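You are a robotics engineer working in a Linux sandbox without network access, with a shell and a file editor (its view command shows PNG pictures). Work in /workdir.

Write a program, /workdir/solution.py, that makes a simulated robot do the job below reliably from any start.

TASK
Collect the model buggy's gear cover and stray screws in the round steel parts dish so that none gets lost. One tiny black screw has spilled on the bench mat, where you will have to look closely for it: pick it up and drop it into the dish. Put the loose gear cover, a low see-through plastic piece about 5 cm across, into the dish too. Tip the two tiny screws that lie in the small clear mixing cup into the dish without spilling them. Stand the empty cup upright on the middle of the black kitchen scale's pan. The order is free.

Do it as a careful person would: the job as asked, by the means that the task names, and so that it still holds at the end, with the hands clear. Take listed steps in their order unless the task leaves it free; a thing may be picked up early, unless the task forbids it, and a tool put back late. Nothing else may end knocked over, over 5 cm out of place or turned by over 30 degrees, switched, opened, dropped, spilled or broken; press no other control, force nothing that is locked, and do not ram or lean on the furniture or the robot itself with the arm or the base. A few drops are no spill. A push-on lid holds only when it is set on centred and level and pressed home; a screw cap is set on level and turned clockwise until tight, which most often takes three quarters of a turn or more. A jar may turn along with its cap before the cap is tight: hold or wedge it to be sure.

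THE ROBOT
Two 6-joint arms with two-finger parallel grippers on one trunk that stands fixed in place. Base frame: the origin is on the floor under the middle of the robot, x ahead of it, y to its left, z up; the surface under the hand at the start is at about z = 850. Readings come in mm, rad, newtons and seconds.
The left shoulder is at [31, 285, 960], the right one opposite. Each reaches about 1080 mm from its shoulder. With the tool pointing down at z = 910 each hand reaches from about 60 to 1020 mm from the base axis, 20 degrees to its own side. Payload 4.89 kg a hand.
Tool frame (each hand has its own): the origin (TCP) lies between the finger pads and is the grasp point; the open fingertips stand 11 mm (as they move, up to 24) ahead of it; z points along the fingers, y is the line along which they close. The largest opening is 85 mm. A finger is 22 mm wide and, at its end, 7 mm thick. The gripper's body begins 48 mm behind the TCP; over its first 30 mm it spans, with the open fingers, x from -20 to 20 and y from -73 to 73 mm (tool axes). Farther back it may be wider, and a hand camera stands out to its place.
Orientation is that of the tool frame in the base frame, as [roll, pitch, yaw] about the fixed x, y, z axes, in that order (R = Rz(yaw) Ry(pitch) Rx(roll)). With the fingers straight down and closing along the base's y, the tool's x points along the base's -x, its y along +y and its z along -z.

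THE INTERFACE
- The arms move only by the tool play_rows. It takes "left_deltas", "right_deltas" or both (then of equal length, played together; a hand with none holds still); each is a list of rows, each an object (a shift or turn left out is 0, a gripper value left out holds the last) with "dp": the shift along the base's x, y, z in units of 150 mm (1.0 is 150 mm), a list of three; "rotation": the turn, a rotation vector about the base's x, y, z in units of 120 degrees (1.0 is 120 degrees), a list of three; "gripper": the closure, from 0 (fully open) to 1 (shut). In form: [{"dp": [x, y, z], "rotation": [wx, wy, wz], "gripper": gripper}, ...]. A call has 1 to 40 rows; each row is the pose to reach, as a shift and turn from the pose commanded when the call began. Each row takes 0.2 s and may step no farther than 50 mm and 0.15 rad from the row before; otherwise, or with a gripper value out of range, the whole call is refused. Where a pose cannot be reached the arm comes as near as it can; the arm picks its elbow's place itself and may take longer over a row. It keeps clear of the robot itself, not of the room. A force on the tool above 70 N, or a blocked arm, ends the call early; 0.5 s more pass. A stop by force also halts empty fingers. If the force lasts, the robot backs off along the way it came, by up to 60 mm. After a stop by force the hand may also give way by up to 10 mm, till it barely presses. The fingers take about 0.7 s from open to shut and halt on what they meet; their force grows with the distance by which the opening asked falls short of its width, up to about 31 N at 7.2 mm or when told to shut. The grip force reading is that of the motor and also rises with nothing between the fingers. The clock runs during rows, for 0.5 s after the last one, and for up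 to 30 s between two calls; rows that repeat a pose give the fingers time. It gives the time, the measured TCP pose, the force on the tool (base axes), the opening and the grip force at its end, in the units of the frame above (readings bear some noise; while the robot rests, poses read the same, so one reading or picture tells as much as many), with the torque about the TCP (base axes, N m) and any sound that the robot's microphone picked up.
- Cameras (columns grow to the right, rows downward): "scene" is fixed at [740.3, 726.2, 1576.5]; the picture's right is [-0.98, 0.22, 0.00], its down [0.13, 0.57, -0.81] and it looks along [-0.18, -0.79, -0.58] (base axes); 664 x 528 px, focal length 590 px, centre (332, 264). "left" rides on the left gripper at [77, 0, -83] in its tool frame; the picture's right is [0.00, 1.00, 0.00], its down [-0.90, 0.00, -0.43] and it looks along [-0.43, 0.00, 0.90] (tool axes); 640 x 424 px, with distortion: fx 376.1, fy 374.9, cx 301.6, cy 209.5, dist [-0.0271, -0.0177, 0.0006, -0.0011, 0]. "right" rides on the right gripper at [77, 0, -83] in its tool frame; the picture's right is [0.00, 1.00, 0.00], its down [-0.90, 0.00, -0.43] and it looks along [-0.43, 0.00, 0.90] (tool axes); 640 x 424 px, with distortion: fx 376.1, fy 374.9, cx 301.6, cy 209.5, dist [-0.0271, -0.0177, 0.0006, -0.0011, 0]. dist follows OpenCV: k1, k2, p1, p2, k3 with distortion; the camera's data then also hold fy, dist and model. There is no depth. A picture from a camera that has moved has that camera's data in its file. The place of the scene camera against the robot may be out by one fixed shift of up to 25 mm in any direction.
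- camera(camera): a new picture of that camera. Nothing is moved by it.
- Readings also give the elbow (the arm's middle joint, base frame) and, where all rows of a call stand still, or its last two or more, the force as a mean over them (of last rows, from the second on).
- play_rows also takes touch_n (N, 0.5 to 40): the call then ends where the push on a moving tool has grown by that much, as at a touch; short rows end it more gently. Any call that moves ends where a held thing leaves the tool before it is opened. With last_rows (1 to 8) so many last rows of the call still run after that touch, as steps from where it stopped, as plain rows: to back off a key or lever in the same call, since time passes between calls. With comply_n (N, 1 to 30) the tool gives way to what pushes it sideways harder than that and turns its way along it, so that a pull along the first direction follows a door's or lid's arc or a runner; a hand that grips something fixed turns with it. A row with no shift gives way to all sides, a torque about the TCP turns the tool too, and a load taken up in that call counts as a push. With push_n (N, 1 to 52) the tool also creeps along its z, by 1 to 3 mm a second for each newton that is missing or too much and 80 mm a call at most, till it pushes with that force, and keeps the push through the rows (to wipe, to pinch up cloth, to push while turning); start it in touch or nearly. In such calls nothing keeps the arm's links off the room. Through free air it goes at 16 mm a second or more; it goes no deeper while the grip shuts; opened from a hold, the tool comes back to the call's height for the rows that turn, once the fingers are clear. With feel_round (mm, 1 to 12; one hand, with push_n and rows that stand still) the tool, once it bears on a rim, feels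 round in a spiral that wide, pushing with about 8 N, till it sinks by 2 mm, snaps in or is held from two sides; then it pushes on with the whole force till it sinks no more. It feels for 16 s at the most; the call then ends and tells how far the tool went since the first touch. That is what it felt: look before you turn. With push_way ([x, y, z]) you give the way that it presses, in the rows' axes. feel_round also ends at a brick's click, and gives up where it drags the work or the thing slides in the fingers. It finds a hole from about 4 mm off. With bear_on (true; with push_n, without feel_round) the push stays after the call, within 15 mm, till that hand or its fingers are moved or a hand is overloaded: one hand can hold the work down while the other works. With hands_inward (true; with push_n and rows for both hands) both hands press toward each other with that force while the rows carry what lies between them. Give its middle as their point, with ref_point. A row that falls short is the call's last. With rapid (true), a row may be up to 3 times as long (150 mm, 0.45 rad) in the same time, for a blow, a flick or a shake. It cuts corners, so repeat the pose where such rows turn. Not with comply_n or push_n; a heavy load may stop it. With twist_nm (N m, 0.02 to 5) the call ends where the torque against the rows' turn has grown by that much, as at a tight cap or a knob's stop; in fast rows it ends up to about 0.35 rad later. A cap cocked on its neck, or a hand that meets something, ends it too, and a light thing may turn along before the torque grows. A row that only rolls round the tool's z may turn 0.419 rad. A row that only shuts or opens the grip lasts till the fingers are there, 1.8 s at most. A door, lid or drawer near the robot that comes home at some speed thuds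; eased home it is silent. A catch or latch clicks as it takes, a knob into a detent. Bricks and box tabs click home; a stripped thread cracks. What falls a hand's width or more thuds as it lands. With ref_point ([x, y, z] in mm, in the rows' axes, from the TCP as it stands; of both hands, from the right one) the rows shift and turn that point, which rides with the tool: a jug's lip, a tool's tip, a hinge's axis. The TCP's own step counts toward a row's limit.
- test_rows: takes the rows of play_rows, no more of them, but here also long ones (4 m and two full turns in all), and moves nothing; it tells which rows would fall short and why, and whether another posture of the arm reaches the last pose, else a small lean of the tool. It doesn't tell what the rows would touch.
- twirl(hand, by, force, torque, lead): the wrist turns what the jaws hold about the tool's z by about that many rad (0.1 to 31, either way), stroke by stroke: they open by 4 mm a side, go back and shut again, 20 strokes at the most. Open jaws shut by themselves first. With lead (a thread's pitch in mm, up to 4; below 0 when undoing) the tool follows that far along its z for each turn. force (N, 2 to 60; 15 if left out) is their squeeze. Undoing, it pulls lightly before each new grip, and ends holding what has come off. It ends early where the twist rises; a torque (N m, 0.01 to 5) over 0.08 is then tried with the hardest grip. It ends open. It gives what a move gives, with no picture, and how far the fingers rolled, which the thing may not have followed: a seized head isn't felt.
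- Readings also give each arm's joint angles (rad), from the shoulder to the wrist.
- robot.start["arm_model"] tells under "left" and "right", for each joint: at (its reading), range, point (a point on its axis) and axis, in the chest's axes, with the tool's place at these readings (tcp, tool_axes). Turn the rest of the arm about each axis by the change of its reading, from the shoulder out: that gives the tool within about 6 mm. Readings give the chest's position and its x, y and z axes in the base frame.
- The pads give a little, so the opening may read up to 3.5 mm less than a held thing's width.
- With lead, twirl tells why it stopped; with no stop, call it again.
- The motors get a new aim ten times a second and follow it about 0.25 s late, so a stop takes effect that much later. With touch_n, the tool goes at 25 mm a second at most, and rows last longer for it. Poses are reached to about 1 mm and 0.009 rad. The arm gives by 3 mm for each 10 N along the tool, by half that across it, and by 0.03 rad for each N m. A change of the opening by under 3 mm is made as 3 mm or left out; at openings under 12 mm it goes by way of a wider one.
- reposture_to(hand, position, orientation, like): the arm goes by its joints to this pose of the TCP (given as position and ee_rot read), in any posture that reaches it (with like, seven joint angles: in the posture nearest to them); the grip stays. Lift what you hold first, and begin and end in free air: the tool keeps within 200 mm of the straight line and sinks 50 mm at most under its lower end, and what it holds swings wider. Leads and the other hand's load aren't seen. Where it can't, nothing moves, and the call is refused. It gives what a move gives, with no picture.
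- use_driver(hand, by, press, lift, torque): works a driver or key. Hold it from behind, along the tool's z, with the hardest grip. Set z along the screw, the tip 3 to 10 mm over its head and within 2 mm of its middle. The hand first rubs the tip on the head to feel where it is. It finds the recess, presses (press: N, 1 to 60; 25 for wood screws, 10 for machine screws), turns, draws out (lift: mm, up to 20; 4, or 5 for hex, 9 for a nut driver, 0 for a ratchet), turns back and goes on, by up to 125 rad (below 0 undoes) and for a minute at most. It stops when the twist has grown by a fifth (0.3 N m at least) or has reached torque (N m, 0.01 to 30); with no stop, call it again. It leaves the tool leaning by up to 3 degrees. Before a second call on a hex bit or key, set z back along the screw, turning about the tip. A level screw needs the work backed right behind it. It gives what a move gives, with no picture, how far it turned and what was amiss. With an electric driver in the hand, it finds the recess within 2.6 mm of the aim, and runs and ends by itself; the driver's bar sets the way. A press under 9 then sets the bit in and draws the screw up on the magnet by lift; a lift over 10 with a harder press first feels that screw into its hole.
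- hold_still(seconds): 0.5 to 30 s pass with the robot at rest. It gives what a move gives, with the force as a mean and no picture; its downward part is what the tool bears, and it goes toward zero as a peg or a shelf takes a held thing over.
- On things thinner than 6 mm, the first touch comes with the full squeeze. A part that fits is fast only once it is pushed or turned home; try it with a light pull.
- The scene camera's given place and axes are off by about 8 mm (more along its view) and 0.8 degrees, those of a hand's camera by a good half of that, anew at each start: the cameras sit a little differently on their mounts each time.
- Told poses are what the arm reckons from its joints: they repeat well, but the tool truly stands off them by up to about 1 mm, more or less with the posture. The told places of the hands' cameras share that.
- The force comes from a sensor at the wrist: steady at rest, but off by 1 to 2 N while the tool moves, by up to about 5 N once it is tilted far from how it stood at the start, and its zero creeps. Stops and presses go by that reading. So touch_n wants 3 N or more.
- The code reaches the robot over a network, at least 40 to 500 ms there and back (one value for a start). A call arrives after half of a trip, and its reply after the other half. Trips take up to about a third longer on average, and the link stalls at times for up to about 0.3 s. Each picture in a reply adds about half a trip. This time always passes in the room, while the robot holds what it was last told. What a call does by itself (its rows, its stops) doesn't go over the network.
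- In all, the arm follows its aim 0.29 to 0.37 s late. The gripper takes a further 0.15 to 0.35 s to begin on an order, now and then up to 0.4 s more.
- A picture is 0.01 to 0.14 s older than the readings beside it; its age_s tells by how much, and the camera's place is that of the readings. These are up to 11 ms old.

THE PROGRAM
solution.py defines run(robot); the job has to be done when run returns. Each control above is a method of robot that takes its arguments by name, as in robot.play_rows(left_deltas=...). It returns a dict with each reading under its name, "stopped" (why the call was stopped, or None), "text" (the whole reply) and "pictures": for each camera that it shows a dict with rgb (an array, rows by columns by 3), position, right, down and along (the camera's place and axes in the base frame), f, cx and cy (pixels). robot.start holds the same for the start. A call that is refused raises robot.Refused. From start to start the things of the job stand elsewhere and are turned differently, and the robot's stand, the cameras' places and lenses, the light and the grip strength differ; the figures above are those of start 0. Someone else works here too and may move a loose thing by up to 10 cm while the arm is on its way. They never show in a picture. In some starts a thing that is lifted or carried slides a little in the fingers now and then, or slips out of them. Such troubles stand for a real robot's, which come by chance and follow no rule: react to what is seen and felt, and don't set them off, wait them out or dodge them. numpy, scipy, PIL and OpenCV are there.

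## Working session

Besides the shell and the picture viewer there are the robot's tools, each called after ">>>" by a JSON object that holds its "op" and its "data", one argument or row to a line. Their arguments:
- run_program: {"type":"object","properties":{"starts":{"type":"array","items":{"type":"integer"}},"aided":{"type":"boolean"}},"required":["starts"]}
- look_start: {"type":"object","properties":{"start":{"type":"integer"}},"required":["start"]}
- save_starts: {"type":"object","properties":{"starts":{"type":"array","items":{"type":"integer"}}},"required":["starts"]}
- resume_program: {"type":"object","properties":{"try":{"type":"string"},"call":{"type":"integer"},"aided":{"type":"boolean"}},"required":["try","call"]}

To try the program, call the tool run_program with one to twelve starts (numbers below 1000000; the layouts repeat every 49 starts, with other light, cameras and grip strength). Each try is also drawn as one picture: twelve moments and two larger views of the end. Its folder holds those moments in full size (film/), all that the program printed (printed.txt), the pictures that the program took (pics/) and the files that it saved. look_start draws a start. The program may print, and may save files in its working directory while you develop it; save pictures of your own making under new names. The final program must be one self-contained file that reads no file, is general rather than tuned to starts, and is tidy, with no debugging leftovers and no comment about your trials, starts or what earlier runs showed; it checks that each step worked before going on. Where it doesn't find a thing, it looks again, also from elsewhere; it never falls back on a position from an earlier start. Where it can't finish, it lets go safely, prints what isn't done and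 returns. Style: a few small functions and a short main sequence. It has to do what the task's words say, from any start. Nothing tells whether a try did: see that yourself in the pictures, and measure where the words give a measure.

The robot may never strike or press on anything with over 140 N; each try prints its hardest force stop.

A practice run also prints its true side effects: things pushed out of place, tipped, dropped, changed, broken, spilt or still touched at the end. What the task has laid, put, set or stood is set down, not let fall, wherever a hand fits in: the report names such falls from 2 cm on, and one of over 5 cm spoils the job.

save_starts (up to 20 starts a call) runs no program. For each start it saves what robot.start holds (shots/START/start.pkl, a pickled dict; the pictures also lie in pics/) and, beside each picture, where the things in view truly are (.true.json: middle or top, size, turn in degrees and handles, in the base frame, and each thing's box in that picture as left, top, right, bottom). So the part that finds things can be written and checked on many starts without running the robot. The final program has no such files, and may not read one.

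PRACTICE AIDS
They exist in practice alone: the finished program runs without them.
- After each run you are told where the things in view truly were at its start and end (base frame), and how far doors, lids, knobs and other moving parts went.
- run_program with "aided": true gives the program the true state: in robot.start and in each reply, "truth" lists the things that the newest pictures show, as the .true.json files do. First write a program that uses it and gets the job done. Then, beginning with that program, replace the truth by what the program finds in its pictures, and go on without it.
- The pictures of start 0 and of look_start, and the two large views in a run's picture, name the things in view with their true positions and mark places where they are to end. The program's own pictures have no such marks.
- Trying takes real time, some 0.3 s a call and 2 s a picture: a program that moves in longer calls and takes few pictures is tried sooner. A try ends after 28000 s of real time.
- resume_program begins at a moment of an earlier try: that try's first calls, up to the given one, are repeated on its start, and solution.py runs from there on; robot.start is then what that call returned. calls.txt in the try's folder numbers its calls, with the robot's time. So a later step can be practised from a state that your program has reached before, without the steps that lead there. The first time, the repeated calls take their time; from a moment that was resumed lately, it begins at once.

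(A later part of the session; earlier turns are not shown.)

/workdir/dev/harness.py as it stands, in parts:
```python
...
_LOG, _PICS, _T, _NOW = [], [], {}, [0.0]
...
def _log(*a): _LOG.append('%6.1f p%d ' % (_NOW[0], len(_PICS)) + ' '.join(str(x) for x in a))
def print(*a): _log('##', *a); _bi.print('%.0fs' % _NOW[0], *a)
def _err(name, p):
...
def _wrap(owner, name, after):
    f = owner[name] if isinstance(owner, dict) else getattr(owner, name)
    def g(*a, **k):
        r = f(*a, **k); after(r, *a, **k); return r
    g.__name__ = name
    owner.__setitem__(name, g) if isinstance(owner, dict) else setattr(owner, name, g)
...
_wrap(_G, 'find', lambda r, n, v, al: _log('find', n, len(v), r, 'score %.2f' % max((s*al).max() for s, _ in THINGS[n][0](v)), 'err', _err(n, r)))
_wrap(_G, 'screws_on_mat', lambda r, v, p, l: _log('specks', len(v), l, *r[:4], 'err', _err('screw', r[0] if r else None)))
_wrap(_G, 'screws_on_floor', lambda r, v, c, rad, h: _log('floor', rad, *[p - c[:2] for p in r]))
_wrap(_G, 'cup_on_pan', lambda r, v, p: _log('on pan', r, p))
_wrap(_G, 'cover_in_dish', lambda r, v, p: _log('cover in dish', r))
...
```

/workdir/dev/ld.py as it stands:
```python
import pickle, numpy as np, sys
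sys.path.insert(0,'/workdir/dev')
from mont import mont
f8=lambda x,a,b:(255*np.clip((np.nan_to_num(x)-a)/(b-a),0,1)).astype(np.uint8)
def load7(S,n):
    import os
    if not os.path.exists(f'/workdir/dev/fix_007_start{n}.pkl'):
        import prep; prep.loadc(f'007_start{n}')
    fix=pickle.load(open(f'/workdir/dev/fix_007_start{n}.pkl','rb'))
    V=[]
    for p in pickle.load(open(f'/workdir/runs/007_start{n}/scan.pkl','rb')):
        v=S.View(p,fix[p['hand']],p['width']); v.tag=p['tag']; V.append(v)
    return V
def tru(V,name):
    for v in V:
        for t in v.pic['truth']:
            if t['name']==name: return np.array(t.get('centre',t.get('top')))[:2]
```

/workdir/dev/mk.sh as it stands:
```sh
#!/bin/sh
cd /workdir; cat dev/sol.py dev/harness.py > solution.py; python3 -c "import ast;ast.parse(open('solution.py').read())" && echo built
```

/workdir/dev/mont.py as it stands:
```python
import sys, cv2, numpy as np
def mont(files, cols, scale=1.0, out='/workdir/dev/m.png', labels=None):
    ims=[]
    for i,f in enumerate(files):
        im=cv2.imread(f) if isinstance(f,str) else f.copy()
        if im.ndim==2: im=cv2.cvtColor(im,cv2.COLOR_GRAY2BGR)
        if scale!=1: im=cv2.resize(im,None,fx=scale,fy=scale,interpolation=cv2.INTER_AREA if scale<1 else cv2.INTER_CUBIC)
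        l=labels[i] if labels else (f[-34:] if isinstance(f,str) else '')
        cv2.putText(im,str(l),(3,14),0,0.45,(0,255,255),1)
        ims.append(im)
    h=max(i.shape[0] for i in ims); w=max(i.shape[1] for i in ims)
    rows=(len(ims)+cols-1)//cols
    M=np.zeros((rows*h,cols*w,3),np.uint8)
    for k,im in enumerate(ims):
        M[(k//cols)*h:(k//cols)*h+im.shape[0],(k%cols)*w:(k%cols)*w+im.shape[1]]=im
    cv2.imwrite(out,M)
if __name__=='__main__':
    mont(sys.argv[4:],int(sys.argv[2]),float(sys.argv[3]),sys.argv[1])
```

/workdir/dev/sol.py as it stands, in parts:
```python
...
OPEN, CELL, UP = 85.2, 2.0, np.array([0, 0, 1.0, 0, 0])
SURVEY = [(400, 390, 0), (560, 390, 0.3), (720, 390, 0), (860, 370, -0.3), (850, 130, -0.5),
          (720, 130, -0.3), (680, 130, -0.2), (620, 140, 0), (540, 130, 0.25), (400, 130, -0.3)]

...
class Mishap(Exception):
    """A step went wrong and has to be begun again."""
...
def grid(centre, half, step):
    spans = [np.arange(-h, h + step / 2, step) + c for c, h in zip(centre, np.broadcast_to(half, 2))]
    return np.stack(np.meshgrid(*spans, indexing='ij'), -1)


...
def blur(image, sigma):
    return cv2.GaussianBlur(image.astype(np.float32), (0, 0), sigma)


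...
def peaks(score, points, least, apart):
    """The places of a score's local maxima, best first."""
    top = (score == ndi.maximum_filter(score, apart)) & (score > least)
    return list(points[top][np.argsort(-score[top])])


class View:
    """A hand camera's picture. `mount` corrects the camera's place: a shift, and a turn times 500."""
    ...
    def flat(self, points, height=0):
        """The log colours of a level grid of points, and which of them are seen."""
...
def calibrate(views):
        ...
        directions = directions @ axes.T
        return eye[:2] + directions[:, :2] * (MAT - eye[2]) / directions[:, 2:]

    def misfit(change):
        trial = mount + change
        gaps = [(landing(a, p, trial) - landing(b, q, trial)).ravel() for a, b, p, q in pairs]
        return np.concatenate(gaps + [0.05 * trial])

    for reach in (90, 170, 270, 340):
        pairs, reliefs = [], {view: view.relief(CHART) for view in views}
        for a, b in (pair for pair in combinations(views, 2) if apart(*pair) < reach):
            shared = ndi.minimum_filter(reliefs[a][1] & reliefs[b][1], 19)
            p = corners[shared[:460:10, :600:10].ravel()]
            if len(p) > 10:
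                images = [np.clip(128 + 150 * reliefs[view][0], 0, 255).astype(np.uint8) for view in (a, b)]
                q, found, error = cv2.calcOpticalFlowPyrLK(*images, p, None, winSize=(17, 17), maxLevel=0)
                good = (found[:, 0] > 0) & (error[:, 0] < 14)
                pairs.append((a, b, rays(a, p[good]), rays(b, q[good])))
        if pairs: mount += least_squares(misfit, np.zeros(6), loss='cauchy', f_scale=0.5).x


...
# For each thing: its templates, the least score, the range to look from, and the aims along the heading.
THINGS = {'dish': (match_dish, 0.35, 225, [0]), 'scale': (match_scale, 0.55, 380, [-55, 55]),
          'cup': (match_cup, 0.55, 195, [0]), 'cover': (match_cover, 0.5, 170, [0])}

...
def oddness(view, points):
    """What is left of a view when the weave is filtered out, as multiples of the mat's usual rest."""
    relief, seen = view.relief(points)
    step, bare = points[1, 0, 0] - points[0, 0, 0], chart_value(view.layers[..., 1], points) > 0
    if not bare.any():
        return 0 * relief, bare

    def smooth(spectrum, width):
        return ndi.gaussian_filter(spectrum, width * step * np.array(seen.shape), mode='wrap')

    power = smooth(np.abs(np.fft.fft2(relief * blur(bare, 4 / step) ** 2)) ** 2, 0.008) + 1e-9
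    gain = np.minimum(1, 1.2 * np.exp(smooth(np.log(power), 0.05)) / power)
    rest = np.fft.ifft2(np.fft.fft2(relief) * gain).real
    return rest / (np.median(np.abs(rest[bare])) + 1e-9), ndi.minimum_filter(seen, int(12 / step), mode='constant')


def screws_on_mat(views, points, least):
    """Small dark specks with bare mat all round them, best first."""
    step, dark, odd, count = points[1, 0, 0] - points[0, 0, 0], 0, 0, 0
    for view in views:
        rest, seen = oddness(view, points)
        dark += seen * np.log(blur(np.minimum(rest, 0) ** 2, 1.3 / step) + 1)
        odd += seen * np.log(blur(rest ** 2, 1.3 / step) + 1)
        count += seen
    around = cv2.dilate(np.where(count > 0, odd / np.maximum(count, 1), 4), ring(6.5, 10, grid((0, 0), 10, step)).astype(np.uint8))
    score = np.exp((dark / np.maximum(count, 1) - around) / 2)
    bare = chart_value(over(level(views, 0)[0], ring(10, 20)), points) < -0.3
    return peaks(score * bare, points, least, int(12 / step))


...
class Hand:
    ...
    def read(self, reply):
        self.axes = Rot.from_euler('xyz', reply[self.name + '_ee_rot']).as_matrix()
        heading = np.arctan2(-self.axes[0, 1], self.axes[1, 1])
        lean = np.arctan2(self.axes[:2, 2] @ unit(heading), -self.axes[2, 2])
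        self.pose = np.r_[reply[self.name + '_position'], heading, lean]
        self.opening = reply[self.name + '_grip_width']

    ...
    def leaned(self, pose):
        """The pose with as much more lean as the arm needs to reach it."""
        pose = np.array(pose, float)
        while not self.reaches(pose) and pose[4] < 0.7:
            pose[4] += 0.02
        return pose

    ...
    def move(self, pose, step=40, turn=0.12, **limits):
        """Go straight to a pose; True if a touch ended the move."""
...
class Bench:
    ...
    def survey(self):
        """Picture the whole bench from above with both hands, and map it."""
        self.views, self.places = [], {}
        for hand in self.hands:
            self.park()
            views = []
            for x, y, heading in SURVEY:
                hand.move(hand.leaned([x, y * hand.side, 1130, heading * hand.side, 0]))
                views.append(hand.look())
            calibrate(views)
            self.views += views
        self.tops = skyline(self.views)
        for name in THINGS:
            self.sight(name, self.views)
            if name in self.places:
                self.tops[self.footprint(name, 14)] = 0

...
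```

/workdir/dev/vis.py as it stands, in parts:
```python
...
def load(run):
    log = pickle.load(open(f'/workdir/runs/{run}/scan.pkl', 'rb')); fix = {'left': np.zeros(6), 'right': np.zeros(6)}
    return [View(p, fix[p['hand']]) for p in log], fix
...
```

```bash
cd /workdir; cut -c1-200 runs/008_start5/log.txt | grep -v "specks 1 2.[26]" | head -70; echo; cut -c1-200 runs/008_start3/log.txt | head -30; grep -n "scale" runs/008_start3/log.txt | head; grep -n "cover" runs/008_start3/log.txt | tail -8
```

```text
  29.0 p10 mount [-349.     5.7  376.8  -41.5    0.6    0.2]
  57.8 p20 mount [ -9.8   0.7 -14.   -0.4   0.7   2.9]
  57.8 p20 find dish 20 [ 528. -252.    0.] score 0.86 err [ -6. -14.]
  57.8 p20 find scale 20 [ 928.  -324.     1.4] score 0.58 err [ 388. -514.]
  57.8 p20 find cup 20 [628.   6.   0.] score 0.70 err [ 1. -5.]
  57.8 p20 find cover 20 [ 934.  -164.    -0.3] score 0.84 err [  1. -17.]
  57.8 p20 specks 20 1.0 [875. 347.] [ 989. -111.] [ 435. -461.] [439.  85.] err None
 214.9 p35 grip pose screw right [879. -52. 875.  64.   0.] turn 40 [1, 1, 1, 1]
 218.6 p35 grip 18 18.9
 225.8 p35 touch [879. -52. 869.  64.   0.] [878. -52. 877.  64.  -0.]
 229.3 p35 grip 0 0.0
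 229.3 p35 ## collect_screw: the fingers missed the screw
 231.4 p35 grip 14.0 14.0
 243.3 p37 grip pose screw right [878. -51. 875.  74.   0.] turn 50 [1, 1, 1, 1]
 247.1 p37 grip 18 17.6
 254.7 p37 touch [878. -51. 869.  74.   0.] [878. -50. 877.  74.   0.]
 258.2 p37 grip 0 0.0
 258.2 p37 ## collect_screw: the fingers missed the screw
 260.3 p37 grip 14.0 14.0
 272.9 p39 grip pose screw right [894. -58. 876. -26.   5.] turn -50 [1, 1, -10, -22]
 277.2 p39 grip 18 17.6
 287.6 p39 touch [894. -58. 870. -26.   5.] [894. -58. 874. -27.   4.]
 290.8 p39 grip 0 0.0
 290.8 p39 ## collect_screw: the fingers missed the screw
 292.9 p39 grip 14.0 14.0
 305.7 p41 grip pose screw right [896. -60. 876. -16.   3.] turn -40 [1, 1, -16, -22]
 310.0 p41 grip 18 17.6
 319.9 p41 touch [896. -60. 870. -16.   3.] [896. -60. 874. -16.   3.]
 323.6 p41 grip 0 0.0
 323.6 p41 ## collect_screw: the fingers missed the screw
 325.7 p41 grip 14.0 14.0
 338.0 p43 grip pose screw right [896. -60. 876. -16.   3.] turn -40 [1, 1, -16, -22]
 342.0 p43 grip 18 17.9
 352.1 p43 touch [896. -60. 870. -16.   3.] [896. -60. 874. -16.   3.]
 355.4 p43 grip 0 0.0
 355.4 p43 ## collect_screw: the fingers missed the screw
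 357.6 p43 grip 14.0 14.0
 362.0 p43 ## Not done: collect_screw.
 366.0 p44 find cup 1 [636.   0.   0.] score 0.77 err [  9. -11.]
 366.0 p45 find cup 1 [636.   0.   0.] score 0.77 err [  9. -11.]
 366.0 p45 grip pose cup right [634.  -1. 889.  36.  50.] turn 0 [20, 20, 20, 20]
 376.4 p45 touch [634.  -1. 889.  36.  50.] [634.  -1. 923.  36.  50.]
 376.4 p45 ## empty_cup: the fingers met something on their way to the cup
 386.1 p46 find cup 1 [630.  -2.   0.] score 0.78 err [  3. -13.]
 386.1 p46 grip pose cup right [628.  -3. 889.  36.  50.] turn 0 [20, 20, 20, 20]
 399.5 p46 grip 38 43.9
 406.3 p47 find dish 1 [ 530. -250.    0.] score 0.47 err [ -4. -12.]
 433.9 p49 find scale 2 [ 922.  -320.     1.4] score 0.55 err [ 382. -510.]
 433.9 p49 grip pose cup right [ 924. -300.  907.  -52.   50.] turn -60 [17, 17, 17, 17]
 446.5 p49 touch [ 924. -300.  897.  -52.   50.] [ 924. -300.  918.  -52.   50.]
 456.6 p50 on pan [ 977.6 -271.8] [ 925.1 -302.3]
 456.6 p50 ## empty_cup: the cup is not empty or not in the middle of the pan
 456.6 p50 grip pose cup right [ 975. -271.  907.  -11.   50.] turn -20 [17, 17, 17, 17]
 466.1 p50 touch [ 975. -271.  907.  -11.   50.] [ 975. -271.  930.  -11.   50.]
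 466.1 p50 ## empty_cup: the fingers met something on their way to the cup
 471.7 p50 grip pose cup right [ 975. -271.  907.  -11.   50.] turn -20 [17, 17, 17, 17]
 478.1 p50 touch [ 975. -271.  907.  -11.   50.] [ 976. -271.  930.  -11.   50.]
 478.1 p50 ## empty_cup: the fingers met something on their way to the cup
 483.6 p50 grip pose cup right [ 975. -271.  907.  -11.   50.] turn -20 [17, 17, 17, 17]
 489.9 p50 touch [ 975. -271.  907.  -11.   50.] [ 976. -271.  928.  -11.   50.]
 489.9 p50 ## empty_cup: the fingers met something on their way to the cup
 495.4 p50 ## Not done: empty_cup.
 500.1 p51 find dish 1 [ 538. -250.    0.] score 0.78 err [  4. -12.]
 500.1 p51 floor 64 [  0.5 -23.5] [ -5. -25.]
 505.1 p52 floor 64 [  4.5 -20. ] [ 10. -18.]
 509.9 p53 floor 64 [-16. -20.] [-11.  -18.5] [-32.  -29.5] [-42.  -28.5]
 515.0 p54 find cover 1 [ 932.  -160.    -0.3] score 0.78 err [ -1. -13.]
 515.0 p54 grip pose cover right [ 931. -161.  875.   67.    3.] turn 50 [8, 8, 8, 8]
 528.2 p54 grip 25 25.2
 528.2 p54 ## collect_cover: the fingers missed the cover

  28.4 p10 mount [-398.1   17.5  401.4  170.9   -0.3   -0. ]
  58.4 p20 mount [ 1.8  0.3  7.   0.1  0.8 -2. ]
  58.4 p20 find dish 20 [ 568. -196.    0.] score 0.92 err [-2. -1.]
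  58.4 p20 find scale 20 [ 924.  -244.    -0.1] score 0.58 err [ 334. -484.]
  58.4 p20 find cup 20 [692.  34.   0.] score 0.74 err [0. 2.]
  58.4 p20 find cover 20 [784.   58.    1.3] score 0.79 err [-1. -2.]
  58.4 p20 specks 20 1.0 [923.   4.] [ 775. -105.] [ 600. -463.] [480. -92.] err None
 101.9 p21 specks 1 2.2 err None
 118.3 p22 specks 1 2.2 err None
 124.9 p23 specks 1 2.2 err None
 129.2 p24 specks 1 2.2 err None
 133.9 p25 specks 1 2.2 err None
 141.5 p26 specks 1 2.2 err None
 146.6 p27 specks 1 2.2 err None
 149.5 p28 specks 1 2.2 [ 774.5 -105.5] err [-148.5 -110.5]
 153.5 p29 specks 1 2.6 err None
 170.5 p30 specks 1 2.2 err None
 177.3 p31 specks 1 2.2 err None
 191.5 p32 specks 1 2.2 err None
 198.0 p33 specks 1 2.2 err None
 205.1 p34 specks 1 2.2 err None
 220.3 p35 specks 1 2.2 err None
 232.0 p36 specks 1 2.2 err None
 239.1 p37 specks 1 2.2 err None
 252.4 p38 specks 1 2.2 err None
 258.6 p39 specks 1 2.2 err None
 270.9 p40 specks 1 2.2 err None
 277.6 p41 specks 1 2.2 err None
 285.0 p42 specks 1 2.2 err None
 288.3 p43 specks 1 2.2 err None
4:  58.4 p20 find scale 20 [ 924.  -244.    -0.1] score 0.58 err [ 334. -484.]
65: 572.0 p76 find scale 2 None score 0.49 err None
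66: 581.3 p79 find scale 3 None score 0.50 err None
67: 581.3 p79 ## empty_cup: the scale was not where it was looked for
74: 660.1 p86 find scale 2 None score 0.50 err None
75: 669.3 p89 find scale 3 None score 0.49 err None
76: 669.3 p89 ## empty_cup: the scale was not where it was looked for
83: 747.6 p96 find scale 2 None score 0.50 err None
84: 757.0 p99 find scale 3 None score 0.50 err None
85: 757.0 p99 ## empty_cup: the scale was not where it was looked for
110: 979.1 p123 find cover 1 None score 0.00 err None
111: 990.6 p126 find cover 3 None score 0.00 err None
117:1048.2 p146 find cover 20 [778.   62.    1.3] score 0.76 err [-7.  2.]
118:1048.2 p146 ## collect_cover: the cover was not where it was looked for
119:1070.8 p147 find cover 1 None score 0.00 err None
120:1082.3 p150 find cover 3 None score 0.00 err None
126:1141.2 p170 find cover 20 None score 0.00 err None
127:1141.2 p170 ## collect_cover: the cover was not where it was looked for
```

View /workdir/runs/008_start5/film.png

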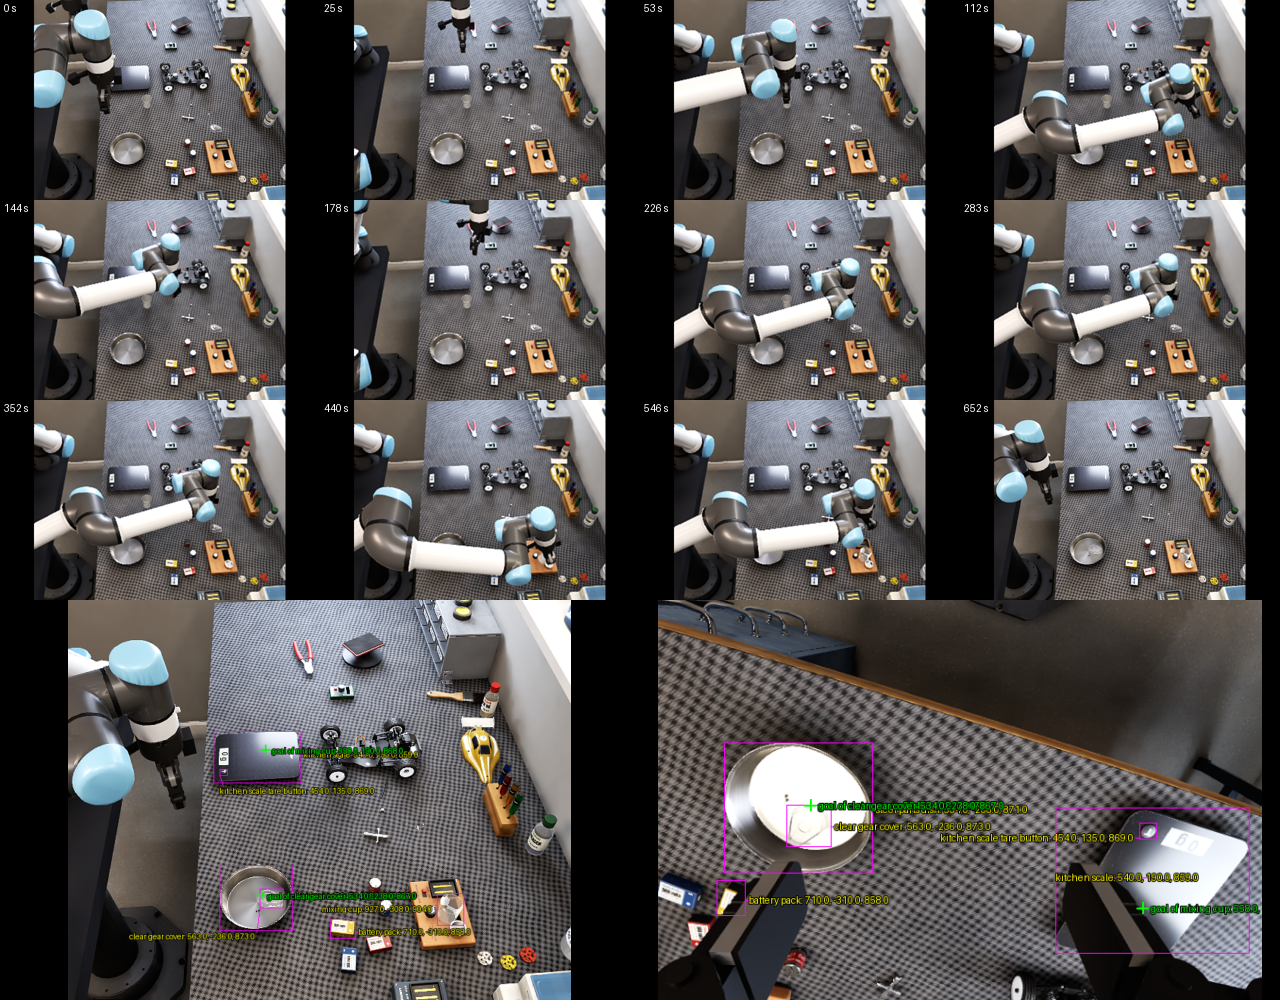

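```bash
cd /workdir/dev; python3 - <<'E'
s=open('sol.py').read()
def rep(a,b):
    global s
    assert s.count(a)==1,(s.count(a),a); s=s.replace(a,b)
rep("""SURVEY = [(400, 390, 0), (560, 390, 0.3), (720, 390, 0), (860, 370, -0.3), (850, 130, -0.5),
          (720, 130, -0.3), (680, 130, -0.2), (620, 140, 0), (540, 130, 0.25), (400, 130, -0.3)]""",
"""SURVEY = [(400, 390, 1130, 0), (560, 390, 1130, 0.3), (720, 390, 1130, 0), (860, 370, 1130, -0.3),
          (850, 130, 1130, -0.5), (720, 130, 1130, -0.3), (600, 130, 1130, -0.25), (560, 130, 1130, -0.25),
          (560, 130, 1130, 0), (540, 90, 1070, 0), (520, 130, 1070, 0.3), (400, 130, 1130, -0.3)]""")
rep("""            for x, y, heading in SURVEY:
                hand.move(hand.leaned([x, y * hand.side, 1130, heading * hand.side, 0]))""","""            for x, y, z, heading in SURVEY:
                hand.move(hand.leaned([x, y * hand.side, z, heading * hand.side, 0]))""")
rep("for reach in (90, 170, 270, 340):","mount[:] = 0\n    for reach in (105, 180, 270, 340):")
rep("""        if pairs: mount += least_squares(misfit, np.zeros(6), loss='cauchy', f_scale=0.5).x
""","""        fit = least_squares(misfit, np.zeros(6), bounds=(-30 - mount, 30 - mount), loss='cauchy', f_scale=0.5)
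        mount += 0.999 * fit.x
    print('misfit', np.percentile(np.abs(fit.fun), [50, 75, 90]).round(2).tolist())
    if np.median(np.abs(fit.fun)) > 0.8:
        raise Mishap('the views of the mat do not fit together')
""")
rep("""THINGS = {'dish': (match_dish, 0.35, 225, [0]), 'scale': (match_scale, 0.55, 380, [-55, 55]),
          'cup': (match_cup, 0.55, 195, [0]), 'cover': (match_cover, 0.5, 170, [0])}""",
"""THINGS = {'dish': (match_dish, 0.35, 225, [0]), 'scale': (match_scale, 0.62, 380, [-55, 55]),
          'cup': (match_cup, 0.55, 195, [0]), 'cover': (match_cover, 0.5, 170, [0])}""")
rep("ndi.minimum_filter(seen, int(12 / step), mode='constant')","ndi.minimum_filter(seen, int(12 / step), mode='constant')")
rep("return peaks(score * bare, points, least, int(12 / step))","return peaks(score * bare * (count > len(views) // 10), points, least, int(12 / step))")
open('sol.py','w').write(s)
s=open('harness.py').read()
rep("_wrap(_G, 'screws_on_mat', lambda r, v, p, l: _log('specks', len(v), l, *r[:4],","_TOP = [0]\n_wrap(_G, 'peaks', lambda r, sc, p, l, a: _TOP.__setitem__(0, np.sort(sc[(sc == ndi.maximum_filter(sc, a))])[::-1][:3].round(3).tolist()))\n_wrap(_G, 'screws_on_mat', lambda r, v, p, l: _log('specks', len(v), l, *r[:3], np.round(_TOP[0], 1),")
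rep("*[p - c[:2] for p in r]))","*[p - c[:2] for p in r], ['%.2f' % t for t in _TOP[0]]))")
rep("_log('on pan', r, p)","_log('on pan', r, p, ['%.3f' % t for t in _TOP[0]])")
rep("def print(*a): _log('##', *a); _bi.print('%.0fs' % _NOW[0], *a)","def print(*a): _log('##', *a); a[0] == 'misfit' or _bi.print('%.0fs' % _NOW[0], *a)")
open('harness.py','w').write(s)
E
./mk.sh
```

```text
built
```

>>> {"op": "run_program", "data": {
  "starts": [5,3],
  "aided": true
}}

```text
start 5: the program ran to its end; ended at 284 s after 144 calls; force stops 0; side effects: none; picture: runs/009_start5/film.png
truly, at the start (base frame, mm): steel parts dish middle [534.0, -238.0, 871.0], turned 118.0 degrees; clear gear cover middle [933.0, -147.0, 858.0], turned -60.0 degrees; mixing cup middle [627.0, 11.0, 878.0], turned 167.0 degrees; kitchen scale pan top [558.0, 190.0, 868.0], turned -90.0 degrees; kitchen scale tare button middle [454.0, 135.0, 869.0], slid to -0.0 (shut 0.0, open 2.0); kitchen scale middle [540.0, 190.0, 859.0], turned -90.0 degrees; battery pack middle [710.0, -310.0, 858.0], turned -102.0 degrees
truly, at the end (base frame, mm): steel parts dish middle [534.0, -238.0, 871.0], turned 118.0 degrees; clear gear cover middle [528.0, -228.0, 873.0], turned -7.0 degrees; mixing cup middle [558.0, 188.0, 896.0], turned -179.0 degrees; kitchen scale pan top [558.0, 190.0, 868.0], turned -90.0 degrees
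truly, parts that move: kitchen scale tare button slides from 0 (shut) to 2 (open) mm: -0 at the start, -0 to -0 on the way, -0 at the end; steering knuckle turns from -25 (shut) to 25 (open) degrees: -0 at the start, -0 to -0 on the way, -0 at the end; servo tester switch slides from 0 (shut) to 8 (open) mm: 0 at the start, 0 to 0 on the way, 0 at the end; servo tester knob turns from -70 (shut) to 70 (open) degrees: -0 at the start, -0 to -0 on the way, -0 at the end; front suspension arm turns from -2 (shut) to 11 (open) degrees: -0.1 at the start, -0.1 to -0.1 on the way, -0.1 at the end; tie rod slides from -7 (shut) to 7 (open) mm: -0 at the start, -0 to -0 on the way, -0 at the end; steering bellcrank turns from -25 (shut) to 25 (open) degrees: -0 at the start, -0 to -0 on the way, -0 at the end; steering rack slides from -7 (shut) to 7 (open) mm: -0 at the start, -0 to -0 on the way, -0 at the end
end 284s 37 pics

start 3: the program ran to its end; ended at 335 s after 166 calls; force stops 0; side effects: none; picture: runs/009_start3/film.png
truly, at the start (base frame, mm): steel parts dish middle [570.0, -195.0, 871.0], turned -74.0 degrees; clear gear cover middle [785.0, 60.0, 858.0], turned -132.0 degrees; mixing cup middle [692.0, 32.0, 878.0], turned 54.0 degrees; kitchen scale pan top [608.0, 240.0, 868.0], turned -90.0 degrees; kitchen scale tare button middle [504.0, 185.0, 869.0], slid to -0.0 (shut 0.0, open 2.0); kitchen scale middle [590.0, 240.0, 859.0], turned -90.0 degrees; battery pack middle [760.0, -260.0, 858.0], turned -102.0 degrees; battery pack middle [765.0, -330.0, 858.0], turned -10.0 degrees
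truly, at the end (base frame, mm): motor screw middle [587.0, -215.0, 866.0], turned -178.0 degrees; steel parts dish middle [570.0, -195.0, 871.0], turned -74.0 degrees; clear gear cover middle [573.0, -193.0, 875.0], turned -102.0 degrees; mixing cup middle [609.0, 240.0, 896.0], turned 68.0 degrees; cover screw middle [595.0, -238.0, 865.0], turned 72.0 degrees; cover screw middle [589.0, -210.0, 865.0], turned -92.0 degrees; kitchen scale pan top [608.0, 240.0, 868.0], turned -90.0 degrees
truly, parts that move: kitchen scale tare button slides from 0 (shut) to 2 (open) mm: -0 at the start, -0 to -0 on the way, -0 at the end; front suspension arm turns from -2 (shut) to 11 (open) degrees: -0.1 at the start, -0.1 to -0.1 on the way, -0.1 at the end; tie rod slides from -7 (shut) to 7 (open) mm: -0 at the start, -0 to -0 on the way, -0 at the end; servo tester switch slides from 0 (shut) to 8 (open) mm: 0 at the start, 0 to 0 on the way, 0 at the end; servo tester knob turns from -70 (shut) to 70 (open) degrees: -0 at the start, -0 to -0 on the way, -0 at the end; steering bellcrank turns from -25 (shut) to 25 (open) degrees: -0 at the start, -0 to -0 on the way, -0 at the end; front suspension arm turns from -2 (shut) to 11 (open) degrees: -0.1 at the start, -0.1 to -0.1 on the way, -0.1 at the end; steering bellcrank turns from -25 (shut) to 25 (open) degrees: -0 at the start, -0 to -0 on the way, -0 at the end
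126s collect_screw: the fingers missed the screw
end 335s 39 pics
```

```bash
cd /workdir; cut -c1-170 runs/009_start5/log.txt | head -60; echo; cut -c1-170 runs/009_start3/log.txt | head -70
```

```text
  35.0 p12 ## misfit [0.22, 0.42, 1.93]
  35.0 p12 mount [ 5.  -0.5 -8.6 -0.4 -0.6 -0. ]
  68.8 p24 ## misfit [0.16, 0.31, 0.53]
  68.8 p24 mount [ 1.3  0.6  2.2 -1.8  2.6 -3.2]
  68.8 p24 find dish 24 [ 532. -238.    0.] score 0.93 err [-2.  0.]
  68.8 p24 find scale 24 [538. 188.   0.] score 0.88 err [-2. -2.]
  68.8 p24 find cup 24 [628.  10.   0.] score 0.79 err [ 1. -1.]
  68.8 p24 find cover 24 [ 930.  -148.    -0.3] score 0.83 err [-3. -1.]
  68.8 p24 specks 24 1.0 [873. -47.] [ 725. -155.] [437. 356.] [3.2 2.6 2.2] err None
 105.0 p25 specks 1 2.2 [871.5 -47.5] [4.9 1.6 1.4] err [-1.5 -2.5]
 108.9 p26 specks 1 2.6 [871.5 -46.5] [4.6 2.1 1.5] err [-1.5 -1.5]
 108.9 p26 grip pose screw right [877. -48. 875. -15.   0.] turn -40 [1, 1, 1, -5]
 112.7 p26 grip 18 18.9
 122.7 p26 touch [877. -48. 869. -15.   0.] [877. -48. 874. -15.  -0.]
 126.2 p26 grip 0 6.0
 127.7 p26 detour [871.5 -46.5] [array([776.8, -17.2])] [ 532. -238.]
 134.9 p27 find dish 1 [ 536. -240.    0.] score 0.66 err [ 2. -2.]
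 143.5 p27 grip 20.0 20.0
 150.6 p28 find dish 1 [ 532. -240.    0.] score 0.77 err [-2. -2.]
 150.6 p28 floor 64 [28.   7.5] ['0.28', '0.04', '0.04']
 155.4 p29 find cup 1 [628.  10.   0.] score 0.93 err [ 1. -1.]
 155.4 p29 grip pose cup right [626.   9. 889.  37.  50.] turn 0 [20, 20, 20, 20]
 169.1 p29 grip 38 43.9
 175.9 p30 find dish 1 [ 534. -240.    0.] score 0.47 err [ 0. -2.]
 202.4 p32 find scale 2 [540. 188.   0.] score 0.86 err [ 0. -2.]
 202.4 p32 grip pose cup right [557. 186. 907.  51.  50.] turn 0 [17, 17, 17, 17]
 215.3 p32 touch [557. 186. 897.  51.  50.] [556. 186. 906.  51.  50.]
 224.4 p33 on pan [557.5 187.5] [558. 188.] ['0.082', '0.045', '0.040']
 224.4 p33 floor 16 ['0.00', '0.00', '0.00']
 229.5 p34 find dish 1 [ 532. -240.    0.] score 0.77 err [-2. -2.]
 229.5 p34 floor 64 [27.   5.5] [ 35.5 -12.5] [ 7.5 -4. ] ['0.33', '0.24', '0.18']
 236.4 p35 find cover 1 [ 932.  -148.    -0.3] score 0.82 err [-1. -1.]
 236.4 p35 grip pose cover right [ 930. -145.  876.  -53.    9.] turn -70 [8, 8, 8, 8]
 251.0 p35 grip 25 34.1
 252.5 p35 detour [ 930.2 -144.8] [array([ 781.1, -167.4])] [ 532. -240.]
 260.0 p36 find dish 1 [ 534. -240.    0.] score 0.57 err [ 0. -2.]
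 269.2 p36 touch [ 519. -234.  881.   21.    9.] [ 519. -234.  891.   21.    9.]
 278.3 p37 find dish 1 [ 532. -240.    0.] score 0.78 err [-2. -2.]
 278.3 p37 cover in dish True

  32.2 p12 ## misfit [0.22, 0.46, 1.22]
  32.2 p12 mount [-2.1 -1.4 13.9 -1.6 -0.2 -1.9]
  65.8 p24 ## misfit [0.24, 0.39, 0.58]
  65.8 p24 mount [ 2.   0.3  7.1  0.1  0.4 -1.9]
  65.8 p24 find dish 24 [ 568. -196.    0.] score 0.91 err [-2. -1.]
  65.8 p24 find scale 24 [588. 238.   0.] score 0.90 err [-2. -2.]
  65.8 p24 find cup 24 [694.  30.   0.] score 0.73 err [ 2. -2.]
  65.8 p24 find cover 24 [782.   60.   -1.3] score 0.74 err [-3.  0.]
  65.8 p24 specks 24 1.0 [923.   3.] [ 775. -105.] [500. 400.] [3.6 2.6 2.5] err None
 107.5 p25 specks 1 2.2 [922.5   4. ] [3.9 1.6 1.5] err [-0.5 -1. ]
 111.4 p26 specks 1 2.6 [923.   3.] [4.2 2.  1.4] err [ 0. -2.]
 111.4 p26 grip pose screw left [923.   3. 876. -26.  14.] turn 0 [0, 0, 0, -7]
 115.2 p26 grip 18 18.4
 122.6 p26 touch [923.   3. 870. -26.  14.] [923.   3. 876. -26.  14.]
 126.1 p26 grip 0 0.0
 126.1 p26 ## collect_screw: the fingers missed the screw
 128.6 p26 grip 14.0 13.9
 135.5 p27 specks 1 2.2 [923.    2.4] [4.  1.7 1.6] err [ 0.  -0.6]
 139.4 p28 specks 1 2.6 [923.5   0.9] [3.8 1.9 1.5] err [ 0.5 -2.1]
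 139.4 p28 grip pose screw left [923.   1. 876. -26.  15.] turn 0 [0, 0, 0, -7]
 143.3 p28 grip 18 18.0
 152.0 p28 touch [923.   1. 870. -26.  15.] [924.   1. 876. -26.  15.]
 155.7 p28 grip 0 1.5
 157.1 p28 detour [923.5   0.9] [array([845.8,  27.5])] [ 568. -196.]
 164.5 p29 find dish 1 [ 574. -200.    0.] score 0.56 err [ 4. -5.]
 173.0 p29 grip 15.5 16.0
 190.5 p30 find dish 1 [ 568. -198.    0.] score 0.75 err [-2. -3.]
 190.5 p30 floor 64 [ 18.5 -18.5] ['0.33', '0.03', '0.02']
 195.0 p31 find cup 1 [692.  30.   0.] score 0.96 err [ 0. -2.]
 195.0 p31 grip pose cup right [690.  29. 889.  35.  50.] turn 0 [20, 20, 20, 20]
 207.6 p31 grip 38 44.4
 214.3 p32 find dish 1 [ 572. -196.    0.] score 0.42 err [ 2. -1.]
 240.3 p34 find scale 2 [590. 238.   0.] score 0.86 err [ 0. -2.]
 240.3 p34 grip pose cup right [607. 236. 907.  50.  50.] turn 0 [17, 17, 17, 17]
 252.3 p34 touch [607. 236. 897.  50.  50.] [606. 237. 907.  50.  50.]
 261.4 p35 on pan [609.5 239.5] [608. 238.] ['0.092', '0.043', '0.038']
 261.4 p35 floor 16 ['0.00', '0.00', '0.00']
 266.4 p36 find dish 1 [ 568. -198.    0.] score 0.75 err [-2. -3.]
 266.4 p36 floor 64 [ 18. -18.] [ 20.5 -12.5] [  8. -20.] ['0.34', '0.22', '0.20']
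 281.0 p37 find cover 1 [786.   60.   -1.3] score 0.82 err [1. 0.]
 281.0 p37 grip pose cover left [786.  60. 874. -76.   0.] turn -50 [8, 8, 8, 8]
 293.6 p37 grip 25 35.2
 295.0 p37 detour [785.6  59.8] [array([726.8, -19.1])] [ 568. -198.]
 302.0 p38 find dish 1 [ 572. -198.    0.] score 0.48 err [ 2. -3.]
 310.4 p38 touch [ 556. -174.  879.  -50.   41.] [ 556. -174.  900.  -50.   41.]
 329.3 p39 find dish 1 [ 568. -198.    0.] score 0.76 err [-2. -3.]
 329.3 p39 cover in dish True
```

```bash
cd /workdir/dev; cat >> ld.py <<'E'
def views(S,run):
    V=[]
    for p in pickle.load(open(f'/workdir/runs/{run}/views.pkl','rb')):
        v=S.View(p['pic'],p['mount'],p['opening'],p['bulk']); v.p=p; V.append(v)
    return V
def col(v,P,h=0): 
    rgb,ok=v.flat(P,h); return (np.clip(np.exp(rgb)-15,0,255)*ok[...,None]).astype(np.uint8)[...,::-1].copy()
E
cat > t12.py <<'E'
from ld import *; import sol as S, cv2
np.set_printoptions(precision=1,suppress=True)
ims=[]
good=views(S,'009_start3'); V=views(S,'008_start3')
for v,c in ((V[27],(774.5,-105.5)),(V[28],(774.5,-105.5)),(good[24],(923,3)),(good[25],(923,3)),(good[27],(923,3)),(views(S,'009_start5')[25],(872,-47))):
    if v.p['hand']=='right' and v in V: v.mount=good[20].mount
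    P=S.grid(c,128,.5); r,ok=S.oddness(v,P); cut=slice(216,297),slice(216,297)
    print(S.blur(r,1.2)[cut].min(),S.blur(r,1.2)[cut].max(), np.sqrt(S.blur(np.minimum(r,0)**2,2.6))[cut].max())
    ims.append(np.vstack([f8(col(v,S.grid(c,20,.125)),0,180),cv2.cvtColor(cv2.resize(f8(r[cut],-15,15),(321,321)),8)]))
mont(ims,6,.9,labels=['']*6)
E
python3 t12.py
```

```text
-6.8585696 4.2460876 5.5863237
-5.873497 4.494089 4.617435
-22.6524 16.232845 16.760244
-27.070578 17.5029 19.170475
-17.882147 17.990746 14.506487
-29.906023 11.979414 21.017422
```

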